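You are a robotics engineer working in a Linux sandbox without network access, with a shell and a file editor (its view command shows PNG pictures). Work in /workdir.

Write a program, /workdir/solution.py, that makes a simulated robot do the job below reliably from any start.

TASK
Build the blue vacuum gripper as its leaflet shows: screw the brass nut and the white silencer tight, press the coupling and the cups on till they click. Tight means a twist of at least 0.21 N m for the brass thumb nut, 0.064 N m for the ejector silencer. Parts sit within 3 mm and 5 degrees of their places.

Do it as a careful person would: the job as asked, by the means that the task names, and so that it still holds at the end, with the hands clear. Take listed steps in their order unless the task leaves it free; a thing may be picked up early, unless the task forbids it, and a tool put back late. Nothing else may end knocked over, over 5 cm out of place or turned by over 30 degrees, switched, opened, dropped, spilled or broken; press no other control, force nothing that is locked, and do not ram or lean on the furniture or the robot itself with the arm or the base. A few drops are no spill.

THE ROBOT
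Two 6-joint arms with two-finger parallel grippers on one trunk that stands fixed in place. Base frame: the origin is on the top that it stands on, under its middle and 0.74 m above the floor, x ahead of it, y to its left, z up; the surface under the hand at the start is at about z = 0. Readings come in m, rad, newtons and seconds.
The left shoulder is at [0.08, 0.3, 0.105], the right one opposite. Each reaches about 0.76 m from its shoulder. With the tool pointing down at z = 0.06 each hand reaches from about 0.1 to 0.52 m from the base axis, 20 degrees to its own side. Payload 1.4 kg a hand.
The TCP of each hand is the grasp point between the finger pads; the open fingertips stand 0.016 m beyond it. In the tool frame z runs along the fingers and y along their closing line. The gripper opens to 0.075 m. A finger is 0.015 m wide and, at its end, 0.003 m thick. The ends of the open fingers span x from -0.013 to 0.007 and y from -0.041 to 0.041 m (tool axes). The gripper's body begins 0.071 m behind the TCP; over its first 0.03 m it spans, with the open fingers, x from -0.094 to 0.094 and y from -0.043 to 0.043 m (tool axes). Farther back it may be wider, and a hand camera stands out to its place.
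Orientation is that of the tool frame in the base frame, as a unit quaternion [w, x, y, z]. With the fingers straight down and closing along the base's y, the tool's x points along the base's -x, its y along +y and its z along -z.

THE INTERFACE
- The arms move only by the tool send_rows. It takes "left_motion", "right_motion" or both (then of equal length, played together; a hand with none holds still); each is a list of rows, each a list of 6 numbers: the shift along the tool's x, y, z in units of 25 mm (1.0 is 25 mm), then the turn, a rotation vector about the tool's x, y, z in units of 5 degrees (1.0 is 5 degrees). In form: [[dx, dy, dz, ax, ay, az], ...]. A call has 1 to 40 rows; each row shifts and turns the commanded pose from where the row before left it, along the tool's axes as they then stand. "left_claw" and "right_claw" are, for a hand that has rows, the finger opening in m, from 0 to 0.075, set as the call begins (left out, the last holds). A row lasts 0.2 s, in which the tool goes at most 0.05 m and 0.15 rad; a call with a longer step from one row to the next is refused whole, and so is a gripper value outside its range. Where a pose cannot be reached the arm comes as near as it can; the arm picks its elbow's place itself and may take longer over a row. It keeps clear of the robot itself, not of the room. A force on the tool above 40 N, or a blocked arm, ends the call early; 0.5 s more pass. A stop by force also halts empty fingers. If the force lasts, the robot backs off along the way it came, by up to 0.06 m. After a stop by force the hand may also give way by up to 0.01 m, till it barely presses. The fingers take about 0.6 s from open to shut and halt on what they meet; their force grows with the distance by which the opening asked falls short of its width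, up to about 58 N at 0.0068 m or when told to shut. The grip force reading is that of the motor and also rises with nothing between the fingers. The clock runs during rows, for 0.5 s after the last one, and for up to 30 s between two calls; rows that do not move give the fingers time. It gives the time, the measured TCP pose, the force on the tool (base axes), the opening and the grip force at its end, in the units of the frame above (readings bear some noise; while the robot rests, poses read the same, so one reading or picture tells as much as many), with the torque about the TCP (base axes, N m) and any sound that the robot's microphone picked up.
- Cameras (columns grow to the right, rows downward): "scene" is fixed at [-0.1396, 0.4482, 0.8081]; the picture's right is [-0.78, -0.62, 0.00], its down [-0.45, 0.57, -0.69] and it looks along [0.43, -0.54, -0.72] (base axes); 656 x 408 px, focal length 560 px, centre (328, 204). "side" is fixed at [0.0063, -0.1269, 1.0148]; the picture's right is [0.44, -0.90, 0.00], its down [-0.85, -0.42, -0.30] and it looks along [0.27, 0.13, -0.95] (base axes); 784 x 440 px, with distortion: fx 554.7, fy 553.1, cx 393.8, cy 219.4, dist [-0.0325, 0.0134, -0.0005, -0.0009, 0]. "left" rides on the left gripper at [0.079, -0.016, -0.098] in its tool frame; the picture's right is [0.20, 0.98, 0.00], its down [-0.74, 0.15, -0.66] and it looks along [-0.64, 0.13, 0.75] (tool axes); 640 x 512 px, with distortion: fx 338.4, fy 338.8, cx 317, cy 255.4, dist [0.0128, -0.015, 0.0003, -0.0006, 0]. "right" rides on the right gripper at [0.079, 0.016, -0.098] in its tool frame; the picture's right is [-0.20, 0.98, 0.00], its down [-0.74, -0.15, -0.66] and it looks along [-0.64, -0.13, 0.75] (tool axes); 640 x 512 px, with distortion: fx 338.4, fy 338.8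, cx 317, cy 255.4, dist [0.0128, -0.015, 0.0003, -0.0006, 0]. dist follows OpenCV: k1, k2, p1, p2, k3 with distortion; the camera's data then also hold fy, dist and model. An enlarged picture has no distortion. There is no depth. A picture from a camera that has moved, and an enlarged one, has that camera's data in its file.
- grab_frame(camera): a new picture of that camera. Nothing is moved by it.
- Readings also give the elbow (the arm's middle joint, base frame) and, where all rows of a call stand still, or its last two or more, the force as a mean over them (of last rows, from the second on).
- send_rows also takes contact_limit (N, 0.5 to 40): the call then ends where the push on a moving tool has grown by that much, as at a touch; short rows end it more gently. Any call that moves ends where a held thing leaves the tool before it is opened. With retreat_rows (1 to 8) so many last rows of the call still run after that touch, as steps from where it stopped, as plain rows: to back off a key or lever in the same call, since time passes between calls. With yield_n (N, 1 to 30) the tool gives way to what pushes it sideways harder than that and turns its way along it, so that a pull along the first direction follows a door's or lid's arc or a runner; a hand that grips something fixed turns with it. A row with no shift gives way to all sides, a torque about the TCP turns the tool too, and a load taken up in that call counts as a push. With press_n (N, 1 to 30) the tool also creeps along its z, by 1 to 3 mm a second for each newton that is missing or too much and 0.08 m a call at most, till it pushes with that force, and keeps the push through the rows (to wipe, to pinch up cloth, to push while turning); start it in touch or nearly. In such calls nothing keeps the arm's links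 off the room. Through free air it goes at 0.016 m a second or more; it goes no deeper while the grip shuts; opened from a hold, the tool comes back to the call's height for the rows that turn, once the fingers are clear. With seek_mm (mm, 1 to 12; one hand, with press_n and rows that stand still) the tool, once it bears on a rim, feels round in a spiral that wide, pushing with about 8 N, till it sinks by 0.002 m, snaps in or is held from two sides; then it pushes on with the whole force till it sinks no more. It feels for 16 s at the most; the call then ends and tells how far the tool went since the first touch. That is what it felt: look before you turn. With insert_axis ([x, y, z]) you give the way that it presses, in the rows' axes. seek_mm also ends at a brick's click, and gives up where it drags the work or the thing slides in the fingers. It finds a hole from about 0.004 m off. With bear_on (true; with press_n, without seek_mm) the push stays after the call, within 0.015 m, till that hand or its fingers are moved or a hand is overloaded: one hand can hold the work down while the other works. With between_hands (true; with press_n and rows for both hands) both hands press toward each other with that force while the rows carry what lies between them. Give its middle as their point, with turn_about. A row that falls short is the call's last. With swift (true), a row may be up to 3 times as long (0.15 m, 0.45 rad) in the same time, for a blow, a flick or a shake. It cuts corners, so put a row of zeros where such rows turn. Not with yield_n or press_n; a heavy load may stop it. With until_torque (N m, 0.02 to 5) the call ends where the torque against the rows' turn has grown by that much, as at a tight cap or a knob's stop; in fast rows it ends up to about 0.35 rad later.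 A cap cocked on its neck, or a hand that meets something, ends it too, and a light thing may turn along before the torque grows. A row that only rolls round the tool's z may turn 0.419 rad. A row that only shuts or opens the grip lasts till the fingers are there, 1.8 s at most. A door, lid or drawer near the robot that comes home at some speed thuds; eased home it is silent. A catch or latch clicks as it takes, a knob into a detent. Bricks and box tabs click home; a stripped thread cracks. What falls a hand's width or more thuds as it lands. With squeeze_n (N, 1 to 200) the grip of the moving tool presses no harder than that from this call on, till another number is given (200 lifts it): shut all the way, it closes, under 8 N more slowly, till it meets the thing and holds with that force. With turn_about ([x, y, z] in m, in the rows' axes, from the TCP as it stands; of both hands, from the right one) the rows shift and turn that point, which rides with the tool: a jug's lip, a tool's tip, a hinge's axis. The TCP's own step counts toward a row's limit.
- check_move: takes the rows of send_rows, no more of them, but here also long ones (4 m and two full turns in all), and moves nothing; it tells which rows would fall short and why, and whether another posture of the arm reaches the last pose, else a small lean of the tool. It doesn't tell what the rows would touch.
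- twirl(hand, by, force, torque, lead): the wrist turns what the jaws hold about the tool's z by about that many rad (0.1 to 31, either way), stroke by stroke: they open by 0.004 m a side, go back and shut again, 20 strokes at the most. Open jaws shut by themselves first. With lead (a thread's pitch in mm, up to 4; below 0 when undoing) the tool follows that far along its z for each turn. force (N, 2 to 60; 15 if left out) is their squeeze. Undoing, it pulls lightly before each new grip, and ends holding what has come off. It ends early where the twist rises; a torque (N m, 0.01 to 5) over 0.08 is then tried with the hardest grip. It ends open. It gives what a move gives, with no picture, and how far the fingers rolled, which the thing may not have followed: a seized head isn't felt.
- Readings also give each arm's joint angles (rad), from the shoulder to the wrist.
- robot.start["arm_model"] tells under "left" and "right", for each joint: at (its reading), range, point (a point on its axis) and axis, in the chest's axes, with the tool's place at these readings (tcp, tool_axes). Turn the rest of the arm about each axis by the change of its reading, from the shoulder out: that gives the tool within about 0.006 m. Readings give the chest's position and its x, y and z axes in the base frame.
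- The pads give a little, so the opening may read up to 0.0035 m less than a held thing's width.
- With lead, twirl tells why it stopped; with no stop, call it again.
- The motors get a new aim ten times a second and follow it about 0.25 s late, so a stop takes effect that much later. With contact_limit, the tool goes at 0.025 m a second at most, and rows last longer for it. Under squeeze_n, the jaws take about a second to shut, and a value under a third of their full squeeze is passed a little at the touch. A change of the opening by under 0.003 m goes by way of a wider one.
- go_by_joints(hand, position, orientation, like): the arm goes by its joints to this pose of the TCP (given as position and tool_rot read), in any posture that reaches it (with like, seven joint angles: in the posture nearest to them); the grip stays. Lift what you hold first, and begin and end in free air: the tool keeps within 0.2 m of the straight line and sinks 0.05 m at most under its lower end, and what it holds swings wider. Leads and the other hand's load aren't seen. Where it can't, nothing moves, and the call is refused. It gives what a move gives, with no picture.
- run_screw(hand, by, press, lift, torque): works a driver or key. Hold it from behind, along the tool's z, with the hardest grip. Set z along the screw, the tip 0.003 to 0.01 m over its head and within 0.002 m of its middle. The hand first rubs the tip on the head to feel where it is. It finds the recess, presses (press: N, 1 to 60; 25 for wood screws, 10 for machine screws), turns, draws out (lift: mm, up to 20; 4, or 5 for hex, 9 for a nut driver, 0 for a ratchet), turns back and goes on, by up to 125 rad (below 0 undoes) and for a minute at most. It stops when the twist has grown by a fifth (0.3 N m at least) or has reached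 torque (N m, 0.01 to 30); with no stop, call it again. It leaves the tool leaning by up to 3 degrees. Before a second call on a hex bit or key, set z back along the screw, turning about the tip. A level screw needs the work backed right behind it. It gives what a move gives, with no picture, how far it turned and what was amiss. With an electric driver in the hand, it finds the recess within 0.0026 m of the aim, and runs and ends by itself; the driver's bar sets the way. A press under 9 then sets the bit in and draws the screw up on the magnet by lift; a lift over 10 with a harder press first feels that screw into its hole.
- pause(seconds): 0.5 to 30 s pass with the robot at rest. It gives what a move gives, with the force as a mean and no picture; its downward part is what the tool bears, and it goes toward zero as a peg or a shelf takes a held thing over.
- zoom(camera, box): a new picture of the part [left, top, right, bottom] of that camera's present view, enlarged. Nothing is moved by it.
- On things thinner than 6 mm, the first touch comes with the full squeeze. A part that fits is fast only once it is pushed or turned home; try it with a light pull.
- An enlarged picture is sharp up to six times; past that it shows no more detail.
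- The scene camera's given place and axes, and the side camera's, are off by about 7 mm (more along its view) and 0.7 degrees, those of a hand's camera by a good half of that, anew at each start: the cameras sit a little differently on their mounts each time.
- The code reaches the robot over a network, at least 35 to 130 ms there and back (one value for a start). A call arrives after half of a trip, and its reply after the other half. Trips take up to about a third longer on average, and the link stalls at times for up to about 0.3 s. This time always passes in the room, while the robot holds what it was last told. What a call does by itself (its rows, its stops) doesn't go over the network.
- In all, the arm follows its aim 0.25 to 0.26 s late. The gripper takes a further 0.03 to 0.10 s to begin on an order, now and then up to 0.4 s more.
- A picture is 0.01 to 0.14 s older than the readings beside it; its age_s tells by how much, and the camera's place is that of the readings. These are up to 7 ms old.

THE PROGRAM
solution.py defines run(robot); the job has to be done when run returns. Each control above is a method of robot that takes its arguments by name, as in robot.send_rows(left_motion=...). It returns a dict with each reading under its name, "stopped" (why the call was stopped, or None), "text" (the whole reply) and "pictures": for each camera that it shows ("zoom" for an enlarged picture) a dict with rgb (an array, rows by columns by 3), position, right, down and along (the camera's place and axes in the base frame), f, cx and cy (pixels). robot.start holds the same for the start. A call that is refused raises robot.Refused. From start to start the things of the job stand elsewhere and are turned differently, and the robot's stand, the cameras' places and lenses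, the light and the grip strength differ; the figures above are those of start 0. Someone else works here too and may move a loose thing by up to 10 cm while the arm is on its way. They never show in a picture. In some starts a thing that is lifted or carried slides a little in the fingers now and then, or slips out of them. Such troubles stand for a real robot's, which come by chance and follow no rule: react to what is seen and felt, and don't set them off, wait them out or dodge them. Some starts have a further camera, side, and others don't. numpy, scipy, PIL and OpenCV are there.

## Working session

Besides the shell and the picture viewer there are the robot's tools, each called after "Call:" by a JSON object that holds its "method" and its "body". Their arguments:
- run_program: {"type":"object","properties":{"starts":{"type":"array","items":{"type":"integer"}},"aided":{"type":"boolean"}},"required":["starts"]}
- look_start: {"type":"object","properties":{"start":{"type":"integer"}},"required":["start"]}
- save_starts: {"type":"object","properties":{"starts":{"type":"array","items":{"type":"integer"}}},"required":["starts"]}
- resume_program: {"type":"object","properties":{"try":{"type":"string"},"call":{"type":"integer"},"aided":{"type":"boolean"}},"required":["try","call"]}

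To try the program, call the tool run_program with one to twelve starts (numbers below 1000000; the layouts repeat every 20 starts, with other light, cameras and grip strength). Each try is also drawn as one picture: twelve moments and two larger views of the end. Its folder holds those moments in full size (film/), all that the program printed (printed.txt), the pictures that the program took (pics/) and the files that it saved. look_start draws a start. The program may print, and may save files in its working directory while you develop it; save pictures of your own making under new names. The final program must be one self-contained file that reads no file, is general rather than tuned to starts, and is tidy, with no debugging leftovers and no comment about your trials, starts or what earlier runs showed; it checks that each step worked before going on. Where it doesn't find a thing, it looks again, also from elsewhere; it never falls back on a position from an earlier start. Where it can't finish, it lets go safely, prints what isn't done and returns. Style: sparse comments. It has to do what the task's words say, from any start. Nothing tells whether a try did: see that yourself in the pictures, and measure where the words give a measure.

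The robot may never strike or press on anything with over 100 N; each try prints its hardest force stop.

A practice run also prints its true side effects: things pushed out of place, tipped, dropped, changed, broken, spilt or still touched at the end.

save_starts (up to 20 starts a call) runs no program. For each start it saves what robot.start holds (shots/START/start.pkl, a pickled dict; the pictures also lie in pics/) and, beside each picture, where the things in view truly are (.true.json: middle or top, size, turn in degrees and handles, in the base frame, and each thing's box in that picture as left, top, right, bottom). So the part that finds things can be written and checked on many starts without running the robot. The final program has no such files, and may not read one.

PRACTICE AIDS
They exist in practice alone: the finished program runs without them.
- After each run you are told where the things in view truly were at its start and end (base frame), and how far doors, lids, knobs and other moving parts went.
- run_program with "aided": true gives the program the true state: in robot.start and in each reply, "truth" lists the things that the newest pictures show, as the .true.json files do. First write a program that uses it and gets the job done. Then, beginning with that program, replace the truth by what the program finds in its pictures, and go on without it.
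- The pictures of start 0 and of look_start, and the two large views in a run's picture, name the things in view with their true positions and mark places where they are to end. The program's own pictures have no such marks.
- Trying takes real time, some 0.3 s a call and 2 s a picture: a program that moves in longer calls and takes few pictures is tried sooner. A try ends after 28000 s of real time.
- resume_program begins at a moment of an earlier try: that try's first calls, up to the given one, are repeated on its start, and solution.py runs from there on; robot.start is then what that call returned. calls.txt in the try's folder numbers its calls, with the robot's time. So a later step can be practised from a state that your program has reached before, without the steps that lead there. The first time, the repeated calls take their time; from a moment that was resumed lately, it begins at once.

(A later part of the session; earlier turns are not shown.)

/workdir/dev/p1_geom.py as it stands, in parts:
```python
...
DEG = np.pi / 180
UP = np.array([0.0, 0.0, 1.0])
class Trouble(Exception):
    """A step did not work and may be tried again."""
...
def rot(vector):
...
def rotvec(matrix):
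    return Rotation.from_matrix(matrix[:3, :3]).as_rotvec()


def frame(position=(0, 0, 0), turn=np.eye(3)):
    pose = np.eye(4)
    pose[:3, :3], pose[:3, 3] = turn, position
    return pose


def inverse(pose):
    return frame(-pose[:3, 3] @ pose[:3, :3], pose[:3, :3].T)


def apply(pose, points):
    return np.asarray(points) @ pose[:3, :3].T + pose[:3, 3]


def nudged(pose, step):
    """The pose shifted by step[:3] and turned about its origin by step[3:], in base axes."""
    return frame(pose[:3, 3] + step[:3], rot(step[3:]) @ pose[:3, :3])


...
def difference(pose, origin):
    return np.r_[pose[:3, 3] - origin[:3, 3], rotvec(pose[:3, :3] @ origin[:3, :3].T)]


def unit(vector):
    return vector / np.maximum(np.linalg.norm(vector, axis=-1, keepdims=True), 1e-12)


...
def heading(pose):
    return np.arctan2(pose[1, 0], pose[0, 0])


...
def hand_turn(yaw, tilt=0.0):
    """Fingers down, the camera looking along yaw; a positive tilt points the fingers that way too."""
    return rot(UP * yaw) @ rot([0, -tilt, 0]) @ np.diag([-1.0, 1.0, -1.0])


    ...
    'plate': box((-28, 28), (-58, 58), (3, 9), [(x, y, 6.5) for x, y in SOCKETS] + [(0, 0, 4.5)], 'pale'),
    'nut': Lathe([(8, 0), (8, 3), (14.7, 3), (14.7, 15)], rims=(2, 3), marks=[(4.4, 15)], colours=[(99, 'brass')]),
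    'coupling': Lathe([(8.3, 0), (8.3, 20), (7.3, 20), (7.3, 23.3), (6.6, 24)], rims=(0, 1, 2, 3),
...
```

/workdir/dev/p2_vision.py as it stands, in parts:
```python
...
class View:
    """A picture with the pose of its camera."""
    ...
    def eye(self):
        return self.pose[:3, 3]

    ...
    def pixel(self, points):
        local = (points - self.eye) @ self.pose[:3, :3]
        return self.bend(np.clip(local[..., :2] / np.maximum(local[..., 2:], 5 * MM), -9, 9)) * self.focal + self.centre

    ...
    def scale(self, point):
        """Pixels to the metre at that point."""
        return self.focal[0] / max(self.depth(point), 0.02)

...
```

View /workdir/tmp/a.png

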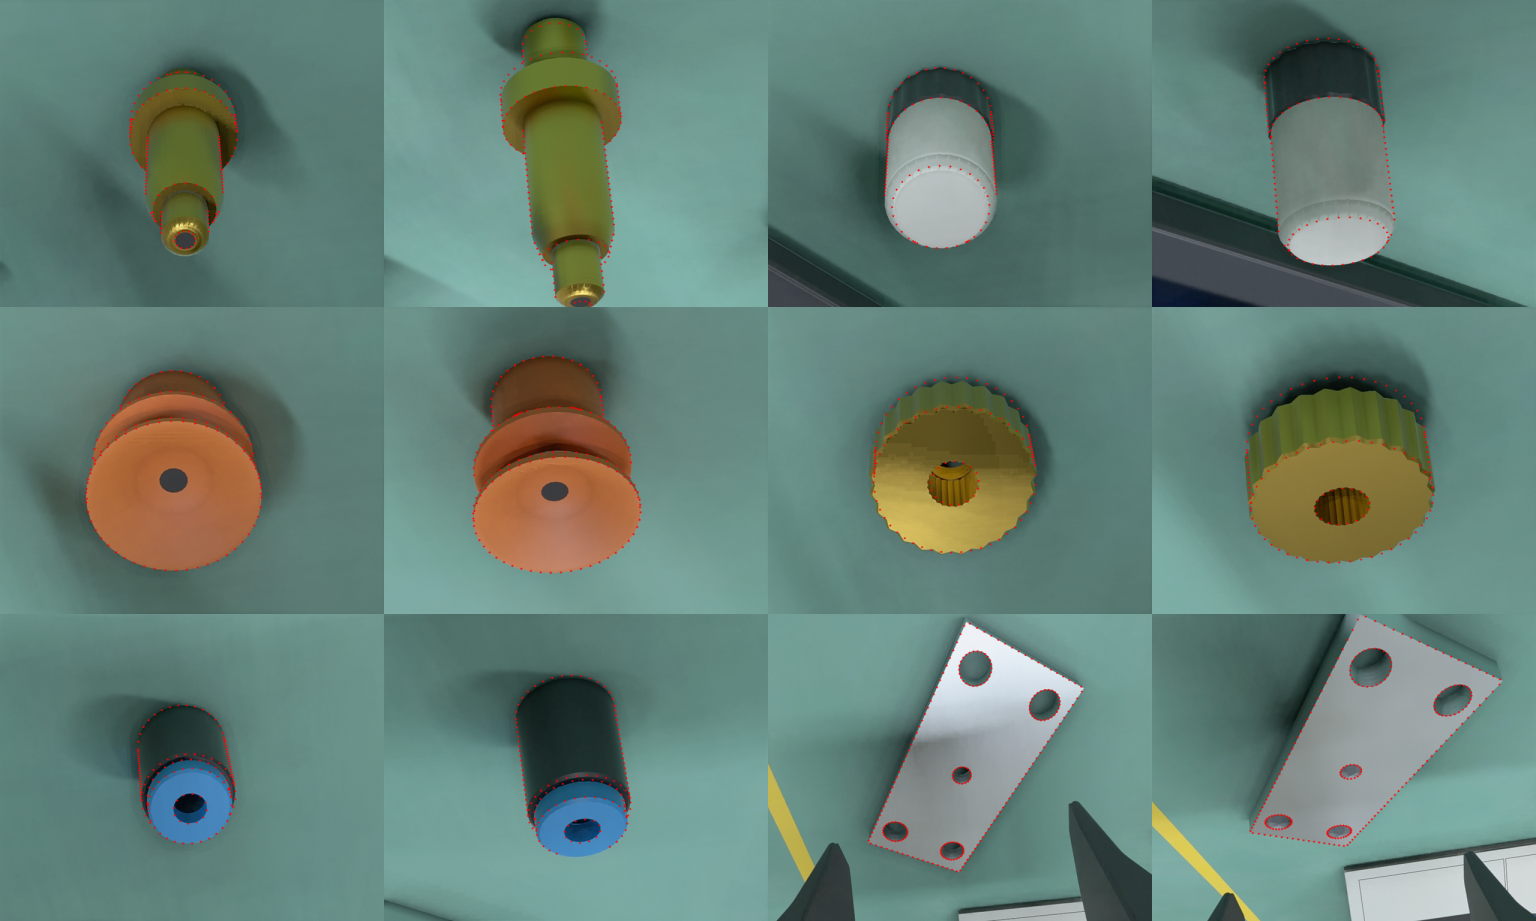

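```bash
cd /workdir; sed -i "s/Lathe(\[(8, 0), (8, 3), (14.7, 3), (14.7, 15)\]/Lathe([(8, 0), (8, 5), (14.7, 5), (14.7, 15)]/" dev/p1_geom.py
cat > dev/p3_arm.py <<'E'


# ---------------------------------------------------------------- arms

JOINTS = [0, 1, 3, 4, 5, 6]
FRICTION = np.array([4, 10, 8, 7, 7, 6]) * 1e-3  # how far each joint trails its aim, rad
STILL = [0.0] * 6


def read_pose(reply, side):
    w, x, y, z = reply[side + '_tool_rot']
    return frame(reply[side + '_position'], Rotation.from_quat([x, y, z, w]).as_matrix())


class Arm:
    """One arm. Joint angles are those of the motors; poses are true ones, by way of the calibration."""

    def __init__(self, robot, side):
        self.robot, self.side = robot, side
        model, chest = robot.start['arm_model'][side], np.array(robot.start['chest position'])
        self.rest, self.limits = np.array(model['at'])[JOINTS], np.array(model['range'])[JOINTS]
        self.points, self.axes = np.array(model['point'])[JOINTS] + chest, unit(np.array(model['axis'])[JOINTS])
        self.rest_tool = frame(model['tcp'] + chest, rot(rotvec(np.array(model['tool_axes']).T)))
        self.given_mount = inverse(read_pose(robot.start, side)) @ View(robot.start['pictures'][side]).pose
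        self.errors = np.zeros(16)  # joint offsets, sag under gravity, the camera's seat
        self.q = self.rest
        self.read(robot.start)
        self.aim, self.slack = self.q.copy(), np.zeros(6)
        self.held = None

    def links(self, q):
        poses, pose = [], np.eye(4)
        for point, axis, angle in zip(self.points, self.axes, q - self.rest):
            turn = rot(axis * angle)
            pose = pose @ frame(point - turn @ point, turn)
            poses.append(pose)
        return np.array(poses)

    def chain(self, q):
        links = self.links(q)
        points = np.einsum('kij,kj->ki', links[:, :3, :3], self.points) + links[:, :3, 3]
        return links[-1] @ self.rest_tool, points, np.einsum('kij,kj->ki', links[:, :3, :3], self.axes)

    def invert(self, pose, q=None):
        if q is None:
            wrist = apply(pose, [0, 0, -0.17]) - self.points[0]
            bearing, sign = np.arctan2(wrist[1], wrist[0]), self.axes[0, 2]
            roll = (bearing - heading(pose)) % (2 * np.pi) - np.pi
            q = np.array([sign * bearing, 0.2, 1.6, 1.2, np.pi / 2, sign * roll])
        for _ in range(25):
            tool, points, axes = self.chain(q)
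            miss = difference(pose, tool)
            if np.abs(miss).max() < 2e-5:
                return q
            slope = np.r_[np.cross(axes, tool[:3, 3] - points).T, axes.T]
            step = np.linalg.solve(slope.T @ slope + 1e-7 * np.eye(6), slope.T @ miss)
            q = q + step * min(1, 0.5 / np.abs(step).max())
        return None

    def bend(self, q, errors):
        tool, points, axes = self.chain(q)
        masses = [(2, 1.0, points[2]), (3, 0.6, points[3]), (4, 0.4, points[4]), (5, 0.9, apply(tool, [0, 0, -0.11]))]
        torque = [sum(mass * np.cross(UP, at - points[j]) @ axes[j] for link, mass, at in masses if link > j)
                  for j in range(1, 5)]
        return errors[:6] + np.r_[0, errors[6:10] * torque, 0]

    def tool(self, q=None, errors=None):
        q, errors = self.q if q is None else q, self.errors if errors is None else errors
        return self.chain(q + self.bend(q, errors))[0]

    def mount(self, errors=None):
        return nudged(self.given_mount, (self.errors if errors is None else errors)[10:])

    def camera(self, q=None, errors=None):
        return self.tool(q, errors) @ self.mount(errors)

    def joints_for(self, pose, seed=None, margin=0.03):
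        """The motor angles that put the tool there, or None if it is out of reach."""
        true = self.invert(pose, seed)
        if true is None:
            return None
        q = true - self.bend(true - self.bend(true, self.errors), self.errors)
        return q if (q > self.limits[:, 0] + margin).all() and (q < self.limits[:, 1] - margin).all() else None

    def read(self, reply):
        self.reply = reply
        angles = np.array(reply[self.side + '_joint angles'])[JOINTS]
        refined = self.invert(read_pose(reply, self.side), angles)
        self.q = angles if refined is None else refined
        self.width = reply[self.side + '_grip_width']
        self.force = np.array(reply.get(self.side + '_mean force', reply[self.side + '_contact_force']))

    def rows(self, aims):
        rows, last = [], self.chain(self.aim)[0]
        for aim in aims:
            goal = self.chain(aim)[0]
            step = difference(goal, last)
            count = int(1 + max(np.linalg.norm(step[:3]) / 0.045, np.linalg.norm(step[3:]) / 0.145))
            for _ in range(count):
                rows.append(np.r_[step[:3] @ last[:3, :3] / 0.025, step[3:] @ last[:3, :3] / (5 * DEG)] / count)
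                last = nudged(last, step / count)
        return [row.tolist() for row in rows]

    def send(self, rows, opening=None, **options):
        if opening is not None:
            options[self.side + '_claw'] = float(np.clip(opening, 0, 0.075))
        for k in range(0, len(rows), 40):
            self.read(self.robot.send_rows(**{self.side + '_motion': rows[k:k + 40]}, **options))
            if self.reply['stopped']:
                break

    def lost_aim(self):
        self.aim, self.slack = self.q.copy(), np.zeros(6)

    def follow(self, path, opening=None, wait=0, **options):
        """Runs through motor angles, leading each joint by as much as its friction holds it back."""
        before, last, slack, aims = self.q, self.q, self.slack, []
        for q in path:
            slack = slack + (np.sign(q - last) * FRICTION - slack) * np.clip(np.abs(q - last) / 1.5e-3 - 0.3, 0, 1)
            aims.append(self.aim + q - before + slack - self.slack)
            last = q
        self.send(self.rows(aims) + [STILL] * wait, opening, **options)
        if self.reply['stopped']:
            self.lost_aim()
        else:
            self.aim, self.slack = aims[-1], np.clip(slack + last - self.q, -FRICTION, FRICTION)
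        return not self.reply['stopped']

    def line(self, goal, step, start=None):
        """Motor angles along the straight way to a pose, or None if it leaves the arm's reach."""
        q = self.q if start is None else start
        origin = self.tool(q)
        way = difference(goal, origin)
        count = int(1 + max(np.linalg.norm(way[:3]) / step, np.linalg.norm(way[3:]) / 0.13))
        path = []
        for k in range(count):
            q = self.joints_for(nudged(origin, way * (k + 1) / count), q, margin=0.005)
            if q is None:
                return None
            path.append(q)
        return path

    def sweep(self, goal, start=None):
        """Motor angles evenly spaced from here to other motor angles."""
        start = self.q if start is None else start
        tools = [self.chain(start + (goal - start) * share)[0] for share in np.linspace(0, 1, 5)]
        steps = np.array([difference(b, a) for a, b in zip(tools, tools[1:])])
        count = int(1 + 4 * max(np.linalg.norm(steps[:, :3], axis=1).max() / 0.036,
                                np.linalg.norm(steps[:, 3:], axis=1).max() / 0.13))
        return [start + (goal - start) * (k + 1) / count for k in range(count)]

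    def move(self, goal, step=0.02, **options):
        path = self.line(goal, step)
        if path is None:
            raise Trouble(f'the {self.side} arm cannot reach the place')
        return self.follow(path, **options)

    def settle(self, goal, within, tries=6, point=(0, 0, 0)):
        """Corrects until a point of the tool lies that near to where the goal has it."""
        for _ in range(tries):
            miss = apply(self.tool(), point) - apply(goal, point)
            turned = np.linalg.norm(difference(self.tool(), goal)[3:])
            if np.linalg.norm(miss * [1, 1, 0.6]) < within and turned < 0.4 * DEG + 4 * within:
                return True
            self.move(goal, step=0.01)
        return False

    def look(self, around=None, size=0.0):
        """The hand camera's whole picture, or the part of it that spans that size around a point."""
        if around is None:
            picture = self.robot.grab_frame(camera=self.side)['pictures'][self.side]
        else:
            whole = View(self.robot.start['pictures'][self.side], self.camera())
            half = np.clip(size * whole.scale(around) / 2, 43, 250) * np.array([1.25, 1])
            middle = np.clip(whole.pixel(around), half, whole.size - half)
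            picture = self.robot.zoom(camera=self.side, box=np.r_[middle - half, middle + half].tolist())['pictures']['zoom']
        view = View(picture)
        q = self.invert(view.pose @ inverse(self.given_mount), self.q)
        self.q = self.q if q is None else q
        view.pose, view.q = self.camera(), self.q
        return view
E
cat > dev/e4.py <<'E'
import pickle
_V=View.__init__
def _init(s,picture,pose=None): _V(s,picture,pose); s.pic=picture
View.__init__=_init
def run(robot):
    rng=np.random.default_rng(1); D=[]
    T=robot.start['truth']
    pump=[t for t in T if t['name']=='blue pump head']
    arms={h:Arm(robot,h) for h in ('right','left')}
    for h,a in arms.items():
        a.errors[:6]=np.radians({'right':[1.19,-0.8,0.61,-1.03,1.85,1.54],'left':[2.17,-1.85,2.35,-3.55,4.,1.66]}[h])
    body=None
    for h,a in arms.items():
        sg=1 if h=='right' else -1
        park=a.joints_for(frame([.25,-.3*sg,.13],hand_turn(0)))
        a.follow(a.sweep(park))
        a.follow(a.sweep(a.joints_for(frame([.13,-.16*sg,.13],hand_turn(.5*sg)))),wait=1)
        for w in (0.075,0.04,0.012,0.075):
            a.follow([a.q],opening=w,wait=4); v=a.look(apply(a.tool(),[0,0,-.01]),.11)
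            D.append(dict(kind='finger',h=h,w=a.width,pic=v.pic,q=a.q,mount=a.given_mount))
        if body is None:
            T=robot.grab_frame(camera=h)['truth']; body=np.array([t['centre'] for t in T if t['name']=='gripper body'][0]); body[2]=.045
            print([(t['name'],np.round(np.array(t['centre'])-body,3).tolist(),t['size'],t['yaw']) for t in T if 'leaflet' in t['name'] or 'rack' in t['name']],body)
        for i in range(22):
            for k in range(2000):
                p=np.array([rng.uniform(.1,body[0]+.05),rng.uniform(body[1]-.24,body[1]+.3),rng.uniform(.095,.15)])
                d=body-p
                if np.abs(d[0])<.09 and abs(d[1])<.16: p[2]=max(p[2],.125)
                if np.linalg.norm(p[:2])<.17 or np.linalg.norm(d[:2])>.24 or p[1]*sg>.15: continue
                yaw=rng.uniform(-2,2); R=rot(rng.normal(0,.08,3)*[1,1,0])@hand_turn(yaw,rng.uniform(-.25,.35))
                q=a.joints_for(frame(p,R),margin=.06)
                if q is None or np.linalg.norm(p[:2]-a.points[0,:2])<.15: continue
                u=View(robot.start['pictures'][h],a.camera(q)).pixel(body+np.array([[0,.09,0],[0,-.09,0]]))
                if (u[:,1]<270).all() and (u>10).all() and (u[:,0]<630).all(): break
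            else: continue
            if np.linalg.norm(a.tool()[:3,3]-p)>.05:
                for z in (.14,.13,.12,.11):
                    up=a.line(frame(np.r_[a.tool()[:2,3],z],a.tool()[:3,:3]),.03)
                    if up: a.follow(up); break
            path=a.sweep(q); q2=a.joints_for(frame(np.r_[p[:2],max(p[2],.125)],R))
            if q2 is not None: path=a.sweep(q2)+a.sweep(q,q2)
            ok=a.follow(path,wait=1); e=difference(a.tool(),frame(p,R))
            v=a.look(body,.21)
            D.append(dict(kind='body',h=h,pic=v.pic,q=a.q,mount=a.given_mount,e=e,slack=a.slack,ok=ok,dq=a.q-q,pose=v.pose))
        a.follow(a.sweep(park))
    pickle.dump((D,body,{k:v for k,v in robot.start.items() if k!='truth'}),open('data.pkl','wb'))
E
cat dev/p1_geom.py dev/p2_vision.py dev/p3_arm.py dev/e4.py > solution.py
```

```text
(no output)
```

Call:
{"method": "run_program", "body": {"starts": [1,2,6,7,8,9], "aided": true}}

```text
start 1: the program crashed; ended at 11 s after 11 calls; force stops 0; side effects: none; picture: runs/007_start1/film.png
truly, at the start (base frame, m): cup stem middle [0.205, -0.112, 0.024], turned 174.0 degrees; cup stem middle [0.436, -0.037, 0.024], turned -81.0 degrees; cup stem middle [0.208, -0.061, 0.024], turned 56.0 degrees; cup stem middle [0.257, -0.055, 0.024], turned 90.0 degrees; clamp plate middle [0.379, -0.27, 0.005], turned 1.0 degrees; brass thumb nut middle [0.339, -0.192, 0.008], turned -87.0 degrees; ejector silencer middle [0.127, 0.049, 0.015], turned 127.0 degrees; hose coupling middle [0.449, 0.016, 0.012], turned -44.0 degrees; suction cup middle [0.199, 0.045, 0.012], turned -56.0 degrees; suction cup middle [0.315, 0.243, 0.012], turned 94.0 degrees; suction cup middle [0.346, -0.342, 0.012],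 turned -74.0 degrees; suction cup middle [0.307, 0.076, 0.012], turned -100.0 degrees; blue pump head middle [0.36, 0.32, 0.013], turned -90.0 degrees; inlet filter middle [0.465, 0.33, 0.02], turned -90.0 degrees; valve plate middle [0.36, 0.408, 0.005], turned -90.0 degrees; pump diaphragm middle [0.468, 0.405, 0.007], turned -90.0 degrees
truly, at the end (base frame, m): cup stem middle [0.205, -0.112, 0.024], turned 174.0 degrees; cup stem middle [0.436, -0.037, 0.024], turned -81.0 degrees; cup stem middle [0.208, -0.061, 0.024], turned 56.0 degrees; cup stem middle [0.257, -0.055, 0.024], turned 90.0 degrees; clamp plate middle [0.379, -0.27, 0.005], turned 1.0 degrees; brass thumb nut middle [0.339, -0.192, 0.008], turned -87.0 degrees; ejector silencer middle [0.127, 0.049, 0.015], turned 127.0 degrees; hose coupling middle [0.449, 0.016, 0.012], turned -44.0 degrees; suction cup middle [0.199, 0.045, 0.012], turned -56.0 degrees; suction cup middle [0.315, 0.243, 0.012], turned 94.0 degrees; suction cup middle [0.346, -0.342, 0.012], turned -74.0 degrees; suction cup middle [0.307, 0.076, 0.012], turned -100.0 degrees; blue pump head middle [0.36, 0.32, 0.013], turned -90.0 degrees; inlet filter middle [0.465, 0.33, 0.02], turned -90.0 degrees; valve plate middle [0.36, 0.408, 0.005], turned -90.0 degrees; pump diaphragm middle [0.468, 0.405, 0.007], turned -90.0 degrees
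Traceback (most recent call last):
  File "solution.py", line 619, in run
    T=robot.grab_frame(camera=h)['truth']; body=np.array([t['centre'] for t in T if t['name']=='gripper body'][0]); body[2]=.045
                                                         ~~~~~~~~~~~~~~~~~~~~~~~~~~~~~~~~~~~~~~~~~~~~~~~~~~~~~^^^
IndexError: list index out of range

start 2: the program crashed; ended at 12 s after 11 calls; force stops 0; side effects: none; picture: runs/007_start2/film.png
truly, at the start (base frame, m): cup stem middle [0.255, 0.024, 0.024], turned 11.0 degrees; cup stem middle [0.419, -0.21, 0.024], turned 85.0 degrees; cup stem middle [0.165, 0.063, 0.024], turned -93.0 degrees; cup stem middle [0.228, 0.067, 0.024], turned -43.0 degrees; clamp plate middle [0.344, -0.261, 0.005], turned 72.0 degrees; brass thumb nut middle [0.147, -0.196, 0.008], turned 41.0 degrees; ejector silencer middle [0.125, -0.014, 0.015], turned 90.0 degrees; hose coupling middle [0.472, -0.247, 0.012], turned -95.0 degrees; suction cup middle [0.298, 0.178, 0.012], turned 39.0 degrees; suction cup middle [0.454, -0.12, 0.012], turned -171.0 degrees; suction cup middle [0.235, -0.077, 0.012], turned -151.0 degrees; suction cup middle [0.54, -0.258, 0.012], turned -173.0 degrees; blue pump head middle [0.36, 0.32, 0.013], turned -90.0 degrees; inlet filter middle [0.465, 0.33, 0.02], turned -90.0 degrees; valve plate middle [0.36, 0.408, 0.005], turned -90.0 degrees; pump diaphragm middle [0.468, 0.405, 0.007], turned -90.0 degrees
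truly, at the end (base frame, m): cup stem middle [0.255, 0.024, 0.024], turned 11.0 degrees; cup stem middle [0.419, -0.21, 0.024], turned 85.0 degrees; cup stem middle [0.165, 0.063, 0.024], turned -93.0 degrees; cup stem middle [0.228, 0.067, 0.024], turned -43.0 degrees; clamp plate middle [0.344, -0.261, 0.005], turned 72.0 degrees; brass thumb nut middle [0.147, -0.196, 0.008], turned 41.0 degrees; ejector silencer middle [0.125, -0.014, 0.015], turned 90.0 degrees; hose coupling middle [0.472, -0.247, 0.012], turned -95.0 degrees; suction cup middle [0.298, 0.178, 0.012], turned 39.0 degrees; suction cup middle [0.454, -0.12, 0.012], turned -171.0 degrees; suction cup middle [0.235, -0.077, 0.012], turned -151.0 degrees; suction cup middle [0.54, -0.258, 0.012], turned -173.0 degrees; blue pump head middle [0.36, 0.32, 0.013], turned -90.0 degrees; inlet filter middle [0.465, 0.33, 0.02], turned -90.0 degrees; valve plate middle [0.36, 0.408, 0.005], turned -90.0 degrees; pump diaphragm middle [0.468, 0.405, 0.007], turned -90.0 degrees
Traceback (most recent call last):
  File "solution.py", line 619, in run
    T=robot.grab_frame(camera=h)['truth']; body=np.array([t['centre'] for t in T if t['name']=='gripper body'][0]); body[2]=.045
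                                                         ~~~~~~~~~~~~~~~~~~~~~~~~~~~~~~~~~~~~~~~~~~~~~~~~~~~~~^^^
IndexError: list index out of range

start 6: the program crashed; ended at 12 s after 11 calls; force stops 0; side effects: none; picture: runs/007_start6/film.png
truly, at the start (base frame, m): cup stem middle [0.18, -0.017, 0.024], turned -132.0 degrees; cup stem middle [0.209, 0.11, 0.024], turned 84.0 degrees; cup stem middle [0.292, 0.16, 0.024], turned -66.0 degrees; cup stem middle [0.182, -0.09, 0.024], turned -40.0 degrees; clamp plate middle [0.236, -0.344, 0.005], turned 150.0 degrees; brass thumb nut middle [0.078, -0.167, 0.008], turned 103.0 degrees; ejector silencer middle [0.201, -0.205, 0.015], turned 33.0 degrees; hose coupling middle [0.41, -0.096, 0.012], turned 16.0 degrees; suction cup middle [0.407, 0.05, 0.012], turned -54.0 degrees; suction cup middle [0.192, -0.142, 0.012], turned 161.0 degrees; suction cup middle [0.123, -0.044, 0.012], turned -127.0 degrees; suction cup middle [0.386, -0.336, 0.012], turned -172.0 degrees; inlet filter middle [0.415, 0.28, 0.02], turned -90.0 degrees; pump diaphragm middle [0.418, 0.355, 0.007], turned -90.0 degrees; blue pump head middle [0.31, 0.27, 0.013], turned -90.0 degrees; valve plate middle [0.31, 0.358, 0.005], turned -90.0 degrees
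truly, at the end (base frame, m): cup stem middle [0.18, -0.017, 0.024], turned -132.0 degrees; cup stem middle [0.209, 0.11, 0.024], turned 84.0 degrees; cup stem middle [0.292, 0.16, 0.024], turned -66.0 degrees; cup stem middle [0.182, -0.09, 0.024], turned -40.0 degrees; clamp plate middle [0.236, -0.344, 0.005], turned 150.0 degrees; brass thumb nut middle [0.078, -0.167, 0.008], turned 103.0 degrees; ejector silencer middle [0.201, -0.205, 0.015], turned 33.0 degrees; hose coupling middle [0.41, -0.096, 0.012], turned 16.0 degrees; suction cup middle [0.407, 0.05, 0.012], turned -54.0 degrees; suction cup middle [0.192, -0.142, 0.012], turned 161.0 degrees; suction cup middle [0.123, -0.044, 0.012], turned -127.0 degrees; suction cup middle [0.386, -0.336, 0.012], turned -172.0 degrees; inlet filter middle [0.415, 0.28, 0.02], turned -90.0 degrees; pump diaphragm middle [0.418, 0.355, 0.007], turned -90.0 degrees; blue pump head middle [0.31, 0.27, 0.013], turned -90.0 degrees; valve plate middle [0.31, 0.358, 0.005], turned -90.0 degrees
Traceback (most recent call last):
  File "solution.py", line 619, in run
    T=robot.grab_frame(camera=h)['truth']; body=np.array([t['centre'] for t in T if t['name']=='gripper body'][0]); body[2]=.045
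                                                         ~~~~~~~~~~~~~~~~~~~~~~~~~~~~~~~~~~~~~~~~~~~~~~~~~~~~~^^^
IndexError: list index out of range

start 7: the program crashed; ended at 11 s after 11 calls; force stops 0; side effects: none; picture: runs/007_start7/film.png
truly, at the start (base frame, m): cup stem middle [0.379, -0.074, 0.024], turned 148.0 degrees; cup stem middle [0.203, -0.317, 0.024], turned 23.0 degrees; cup stem middle [0.193, -0.059, 0.024], turned 158.0 degrees; cup stem middle [0.158, -0.213, 0.024], turned 168.0 degrees; clamp plate middle [0.365, -0.329, 0.005], turned -30.0 degrees; brass thumb nut middle [0.246, 0.018, 0.008], turned 108.0 degrees; ejector silencer middle [0.273, -0.349, 0.015], turned 31.0 degrees; hose coupling middle [0.197, -0.182, 0.012], turned -33.0 degrees; suction cup middle [0.205, -0.122, 0.012], turned 88.0 degrees; suction cup middle [0.113, -0.1, 0.012], turned 44.0 degrees; suction cup middle [0.045, -0.116, 0.012], turned 134.0 degrees; suction cup middle [0.303, -0.467, 0.012], turned 100.0 degrees; pump diaphragm middle [0.418, 0.305, 0.007], turned -90.0 degrees; inlet filter middle [0.415, 0.23, 0.02], turned -90.0 degrees; valve plate middle [0.31, 0.308, 0.005], turned -90.0 degrees; blue pump head middle [0.31, 0.22, 0.013], turned -90.0 degrees
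truly, at the end (base frame, m): cup stem middle [0.379, -0.074, 0.024], turned 148.0 degrees; cup stem middle [0.203, -0.317, 0.024], turned 23.0 degrees; cup stem middle [0.193, -0.059, 0.024], turned 158.0 degrees; cup stem middle [0.158, -0.213, 0.024], turned 168.0 degrees; clamp plate middle [0.365, -0.329, 0.005], turned -30.0 degrees; brass thumb nut middle [0.246, 0.018, 0.008], turned 108.0 degrees; ejector silencer middle [0.273, -0.349, 0.015], turned 31.0 degrees; hose coupling middle [0.197, -0.182, 0.012], turned -33.0 degrees; suction cup middle [0.205, -0.122, 0.012], turned 88.0 degrees; suction cup middle [0.113, -0.1, 0.012], turned 44.0 degrees; suction cup middle [0.045, -0.116, 0.012], turned 134.0 degrees; suction cup middle [0.303, -0.467, 0.012], turned 100.0 degrees; pump diaphragm middle [0.418, 0.305, 0.007], turned -90.0 degrees; inlet filter middle [0.415, 0.23, 0.02], turned -90.0 degrees; valve plate middle [0.31, 0.308, 0.005], turned -90.0 degrees; blue pump head middle [0.31, 0.22, 0.013], turned -90.0 degrees
Traceback (most recent call last):
  File "solution.py", line 619, in run
    T=robot.grab_frame(camera=h)['truth']; body=np.array([t['centre'] for t in T if t['name']=='gripper body'][0]); body[2]=.045
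                                                         ~~~~~~~~~~~~~~~~~~~~~~~~~~~~~~~~~~~~~~~~~~~~~~~~~~~~~^^^
IndexError: list index out of range

start 8: the program crashed; ended at 12 s after 11 calls; force stops 0; side effects: none; picture: runs/007_start8/film.png
truly, at the start (base frame, m): cup stem middle [0.473, 0.132, 0.024], turned 150.0 degrees; cup stem middle [0.085, -0.151, 0.024], turned -138.0 degrees; cup stem middle [0.311, 0.121, 0.024], turned 137.0 degrees; cup stem middle [0.429, -0.265, 0.024], turned -61.0 degrees; clamp plate middle [0.282, -0.41, 0.005], turned -109.0 degrees; brass thumb nut middle [0.137, -0.2, 0.008], turned 74.0 degrees; ejector silencer middle [0.22, -0.313, 0.015], turned -12.0 degrees; hose coupling middle [0.159, -0.38, 0.012], turned 158.0 degrees; suction cup middle [0.226, 0.119, 0.012], turned 40.0 degrees; suction cup middle [0.335, -0.29, 0.012], turned -143.0 degrees; suction cup middle [0.162, -0.08, 0.012], turned 106.0 degrees; suction cup middle [0.192, -0.024, 0.012], turned 7.0 degrees; pump diaphragm middle [0.418, 0.305, 0.007], turned -90.0 degrees; inlet filter middle [0.415, 0.23, 0.02], turned -90.0 degrees; valve plate middle [0.31, 0.308, 0.005], turned -90.0 degrees; blue pump head middle [0.31, 0.22, 0.013], turned -90.0 degrees
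truly, at the end (base frame, m): cup stem middle [0.473, 0.132, 0.024], turned 150.0 degrees; cup stem middle [0.085, -0.151, 0.024], turned -138.0 degrees; cup stem middle [0.311, 0.121, 0.024], turned 137.0 degrees; cup stem middle [0.429, -0.265, 0.024], turned -61.0 degrees; clamp plate middle [0.282, -0.41, 0.005], turned -109.0 degrees; brass thumb nut middle [0.137, -0.2, 0.008], turned 74.0 degrees; ejector silencer middle [0.22, -0.313, 0.015], turned -12.0 degrees; hose coupling middle [0.159, -0.38, 0.012], turned 158.0 degrees; suction cup middle [0.226, 0.119, 0.012], turned 40.0 degrees; suction cup middle [0.335, -0.29, 0.012], turned -143.0 degrees; suction cup middle [0.162, -0.08, 0.012], turned 106.0 degrees; suction cup middle [0.192, -0.024, 0.012], turned 7.0 degrees; pump diaphragm middle [0.418, 0.305, 0.007], turned -90.0 degrees; inlet filter middle [0.415, 0.23, 0.02], turned -90.0 degrees; valve plate middle [0.31, 0.308, 0.005], turned -90.0 degrees; blue pump head middle [0.31, 0.22, 0.013], turned -90.0 degrees
Traceback (most recent call last):
  File "solution.py", line 619, in run
    T=robot.grab_frame(camera=h)['truth']; body=np.array([t['centre'] for t in T if t['name']=='gripper body'][0]); body[2]=.045
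                                                         ~~~~~~~~~~~~~~~~~~~~~~~~~~~~~~~~~~~~~~~~~~~~~~~~~~~~~^^^
IndexError: list index out of range

start 9: the program crashed; ended at 11 s after 11 calls; force stops 0; side effects: none; picture: runs/007_start9/film.png
truly, at the start (base frame, m): cup stem middle [0.207, 0.027, 0.024], turned 155.0 degrees; cup stem middle [0.439, 0.061, 0.024], turned 12.0 degrees; cup stem middle [0.439, 0.251, 0.024], turned -22.0 degrees; cup stem middle [0.361, -0.189, 0.024], turned -59.0 degrees; clamp plate middle [0.358, -0.368, 0.005], turned 74.0 degrees; brass thumb nut middle [0.388, 0.234, 0.008], turned 158.0 degrees; ejector silencer middle [0.475, 0.146, 0.015], turned 124.0 degrees; hose coupling middle [0.166, -0.127, 0.012], turned -92.0 degrees; suction cup middle [0.479, -0.067, 0.012], turned -149.0 degrees; suction cup middle [0.309, -0.227, 0.012], turned -110.0 degrees; suction cup middle [0.238, -0.169, 0.012], turned -58.0 degrees; suction cup middle [0.45, -0.166, 0.012], turned -140.0 degrees; blue pump head middle [0.36, 0.32, 0.013], turned -90.0 degrees; inlet filter middle [0.465, 0.33, 0.02], turned -90.0 degrees; valve plate middle [0.36, 0.408, 0.005], turned -90.0 degrees; pump diaphragm middle [0.468, 0.405, 0.007], turned -90.0 degrees
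truly, at the end (base frame, m): cup stem middle [0.207, 0.027, 0.024], turned 155.0 degrees; cup stem middle [0.439, 0.061, 0.024], turned 12.0 degrees; cup stem middle [0.439, 0.251, 0.024], turned -22.0 degrees; cup stem middle [0.361, -0.189, 0.024], turned -59.0 degrees; clamp plate middle [0.358, -0.368, 0.005], turned 74.0 degrees; brass thumb nut middle [0.388, 0.234, 0.008], turned 158.0 degrees; ejector silencer middle [0.475, 0.146, 0.015], turned 124.0 degrees; hose coupling middle [0.166, -0.127, 0.012], turned -92.0 degrees; suction cup middle [0.479, -0.067, 0.012], turned -149.0 degrees; suction cup middle [0.309, -0.227, 0.012], turned -110.0 degrees; suction cup middle [0.238, -0.169, 0.012], turned -58.0 degrees; suction cup middle [0.45, -0.166, 0.012], turned -140.0 degrees; blue pump head middle [0.36, 0.32, 0.013], turned -90.0 degrees; inlet filter middle [0.465, 0.33, 0.02], turned -90.0 degrees; valve plate middle [0.36, 0.408, 0.005], turned -90.0 degrees; pump diaphragm middle [0.468, 0.405, 0.007], turned -90.0 degrees
Traceback (most recent call last):
  File "solution.py", line 619, in run
    T=robot.grab_frame(camera=h)['truth']; body=np.array([t['centre'] for t in T if t['name']=='gripper body'][0]); body[2]=.045
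                                                         ~~~~~~~~~~~~~~~~~~~~~~~~~~~~~~~~~~~~~~~~~~~~~~~~~~~~~^^^
IndexError: list index out of range
```

```bash
cd /workdir && ls dev runs && wc -l dev/*.py && cat dev/p1_geom.py
```

```text
dev:
cam0.py
dbg.py
e1.py
e2.py
e3.py
e4.py
fit0.py
kin0.py
p1_geom.py
p2_vision.py
p3_arm.py

runs:
002_start0
003_start0
004_start0
004_start20
005_start0
006_start0
006_start1
006_start2
006_start4
007_start1
007_start2
007_start6
007_start7
007_start8
007_start9
   19 dev/cam0.py
    8 dev/dbg.py
   24 dev/e1.py
   29 dev/e2.py
   15 dev/e3.py
   46 dev/e4.py
   43 dev/fit0.py
   50 dev/kin0.py
  206 dev/p1_geom.py
  210 dev/p2_vision.py
  181 dev/p3_arm.py
  831 total
"""Builds the four-cup vacuum gripper: stems, clamp plate, nut, coupling, silencer, cups."""
from dataclasses import dataclass

import cv2
import numpy as np
from scipy.spatial import ConvexHull
from scipy.spatial.transform import Rotation

MM = 1e-3
DEG = np.pi / 180
UP = np.array([0.0, 0.0, 1.0])


class Trouble(Exception):
    """A step did not work and may be tried again."""


# ---------------------------------------------------------------- frames

def rot(vector):
    angle = np.sqrt(np.dot(vector, vector))
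    if angle < 1e-12:
        return np.eye(3)
    x, y, z = np.asarray(vector) / angle
    k = np.array([[0, -z, y], [z, 0, -x], [-y, x, 0]])
    return np.eye(3) + np.sin(angle) * k + (1 - np.cos(angle)) * k @ k


def rotvec(matrix):
    return Rotation.from_matrix(matrix[:3, :3]).as_rotvec()


def frame(position=(0, 0, 0), turn=np.eye(3)):
    pose = np.eye(4)
    pose[:3, :3], pose[:3, 3] = turn, position
    return pose


def inverse(pose):
    return frame(-pose[:3, 3] @ pose[:3, :3], pose[:3, :3].T)


def apply(pose, points):
    return np.asarray(points) @ pose[:3, :3].T + pose[:3, 3]


def nudged(pose, step):
    """The pose shifted by step[:3] and turned about its origin by step[3:], in base axes."""
    return frame(pose[:3, 3] + step[:3], rot(step[3:]) @ pose[:3, :3])


def shifted(pose, shift):
    return frame(pose[:3, 3] + shift, pose[:3, :3])


def difference(pose, origin):
    return np.r_[pose[:3, 3] - origin[:3, 3], rotvec(pose[:3, :3] @ origin[:3, :3].T)]


def unit(vector):
    return vector / np.maximum(np.linalg.norm(vector, axis=-1, keepdims=True), 1e-12)


def swing(a, b):
    """The shortest turn that takes direction a to direction b."""
    axis = np.cross(a, b)
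    return rot(unit(axis) * np.arctan2(np.linalg.norm(axis), np.dot(a, b)))


def lean(pose):
    return np.arccos(np.clip(pose[2, 2], -1, 1))


def heading(pose):
    return np.arctan2(pose[1, 0], pose[0, 0])


def flat_distance(a, b):
    return np.linalg.norm(a[:2, 3] - b[:2, 3])


def hand_turn(yaw, tilt=0.0):
    """Fingers down, the camera looking along yaw; a positive tilt points the fingers that way too."""
    return rot(UP * yaw) @ rot([0, -tilt, 0]) @ np.diag([-1.0, 1.0, -1.0])


# ---------------------------------------------------------------- shapes

def line_edge(a, b, spacing=3 * MM):
    a, b = np.asarray(a, float), np.asarray(b, float)
    count = max(2, int(np.linalg.norm(b - a) / spacing))
    share = (np.arange(count)[:, None] + 0.5) / count
    return np.c_[a + share * (b - a), np.tile(unit(b - a), (count, 1))]


def circle_edge(centre, radius, count=0):
    count = count or int(np.clip(radius / MM * 4, 12, 48))
    a = np.arange(count) * 2 * np.pi / count
    return np.c_[centre + radius * np.c_[np.cos(a), np.sin(a), 0 * a], -np.sin(a), np.cos(a), 0 * a]


class Block:
    """A convex solid. Its edges are rows of point and tangent."""

    def __init__(self, corners, edges=None, colour=None):
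        self.corners = np.array(corners, float)
        self.planes = np.unique(ConvexHull(self.corners).equations.round(9), axis=0)
        self.centre = self.corners.mean(0)
        self.reach = np.linalg.norm(self.corners - self.centre, axis=1).max()
        self.lines = edges
        self.pieces = [(self.corners, colour)]

    def gap(self, points):
        return (points @ self.planes[:, :3].T + self.planes[:, 3]).max(-1)

    def contains(self, points):
        return self.gap(points) < -0.2 * MM

    def edges(self, eye):
        return self.lines


def box(x, y, z, holes=(), colour=None):
    """A box from ranges in mm, with the outline of its top and of the holes (x, y, radius) in it."""
    ring = np.array([(x[0], y[0], z[1]), (x[1], y[0], z[1]), (x[1], y[1], z[1]), (x[0], y[1], z[1])]) * MM
    edges = [line_edge(ring[i - 1], ring[i]) for i in range(4)]
    edges += [circle_edge(np.array([a, b, z[1]]) * MM, r * MM) for a, b, r in holes]
    return Block(np.r_[ring, ring - UP * (z[1] - z[0]) * MM], np.vstack(edges), colour)


class Lathe:
    """A solid of revolution: its profile is (radius, height) in mm, from the foot up."""

    def __init__(self, profile, rims=(), marks=(), colours=((np.inf, None),)):
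        self.radii, self.heights = np.array(profile, float).T * MM
        self.radius, self.height = self.radii.max(), self.heights[-1]
        self.centre = UP * self.height / 2
        self.reach = np.hypot(self.radius, self.height / 2)
        rings = [(self.radii[i], self.heights[i]) for i in rims] + [(r * MM, z * MM) for r, z in marks]
        self.rings = [circle_edge(UP * z, r) for r, z in rings]
        self.pieces = []
        for i in np.flatnonzero(np.diff(self.heights) > 0):
            ends = [circle_edge(UP * self.heights[k], self.radii[k], 20)[:, :3] for k in (i, i + 1)]
            colour = next(name for top, name in colours if self.heights[i] < top * MM - 1e-6)
            self.pieces.append((np.vstack(ends), colour))
        self.corners = np.vstack([points for points, _ in self.pieces])

    def gap(self, points):
        out = np.hypot(points[..., 0], points[..., 1]) - self.radius
        over = np.abs(points[..., 2] - self.height / 2) - self.height / 2
        return np.hypot(np.maximum(out, 0), np.maximum(over, 0)) + np.minimum(np.maximum(out, over), 0)

    def contains(self, points):
        z = points[..., 2]
        inside = np.hypot(points[..., 0], points[..., 1]) < np.interp(z, self.heights, self.radii) - 0.1 * MM
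        return inside & (z > self.heights[0] + 0.1 * MM) & (z < self.height - 0.1 * MM)

    def edges(self, eye):
        found = list(self.rings)
        for i in np.flatnonzero(np.diff(self.heights) > 1.9 * MM):
            (r0, r1), (z0, z1) = self.radii[i:i + 2], self.heights[i:i + 2]
            cosine = (r0 + (r1 - r0) / (z1 - z0) * (eye[2] - z0)) / max(np.hypot(*eye[:2]), 1e-6)
            if abs(cosine) < 0.95:
                for angle in np.arctan2(eye[1], eye[0]) + np.arccos(cosine) * np.array([1, -1]):
                    out = np.array([np.cos(angle), np.sin(angle), 0])
                    found.append(line_edge(out * r0 + UP * z0, out * r1 + UP * z1, MM))
        return np.vstack(found)


@dataclass(eq=False)
class Thing:
    name: str
    shape: object
    pose: np.ndarray
    score: float = 0.0

    @property
    def middle(self):
        return apply(self.pose, self.shape.centre)

    def at(self, pose):
        return Thing(self.name, self.shape, pose, self.score)


SOCKETS = [(x, y) for x in (17, -17) for y in (45, -45)]
PORT_Y = 86
BODY_TOP = 45 * MM

PARTS = {
    'stem': Lathe([(4, 0), (5, 1), (5, 10), (9, 10), (9, 16), (6, 16), (6, 35), (4.8, 39), (3.5, 39), (3.5, 45.7),
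                   (2.3, 47)], rims=(1, 3, 4, 7), marks=[(1.5, 47)], colours=[(99, 'brass')]),
    'plate': box((-28, 28), (-58, 58), (3, 9), [(x, y, 6.5) for x, y in SOCKETS] + [(0, 0, 4.5)], 'pale'),
    'nut': Lathe([(8, 0), (8, 5), (14.7, 5), (14.7, 15)], rims=(2, 3), marks=[(4.4, 15)], colours=[(99, 'brass')]),
    'coupling': Lathe([(8.3, 0), (8.3, 20), (7.3, 20), (7.3, 23.3), (6.6, 24)], rims=(0, 1, 2, 3),
                      marks=[(2.9, 24)], colours=[(20, 'dark'), (99, 'blue')]),
    'silencer': Lathe([(8.8, 0), (8.8, 10), (8.5, 10), (8.5, 27), (7.3, 29)], rims=(0, 2, 4),
                      colours=[(10, 'dark'), (99, 'pale')]),
    'cup': Lathe([(9, 0), (9, 10), (12.5, 14), (12.5, 15), (9, 19), (13, 23), (13, 24)], rims=(0, 2, 5, 6),
                 colours=[(99, 'orange')]),
}

# The bench, in the frame of the middle of the body's top.
BODY = box((-33, 33), (-100, 100), (-20, 0), [(x, y, 5.4) for x, y in SOCKETS], 'blue')
STUD = Lathe([(3.9, 0), (3.9, 23.5), (3, 25)], rims=(2,))
NIPPLE = Lathe([(9.5, 0), (9.5, 3), (4, 3), (4, 11.5), (2.7, 13)], marks=[(1.9, 13)])
PORT = Lathe([(9.5, 0), (9.5, 3), (3.9, 3), (3.9, 9), (3, 11)], rims=(4,))
```

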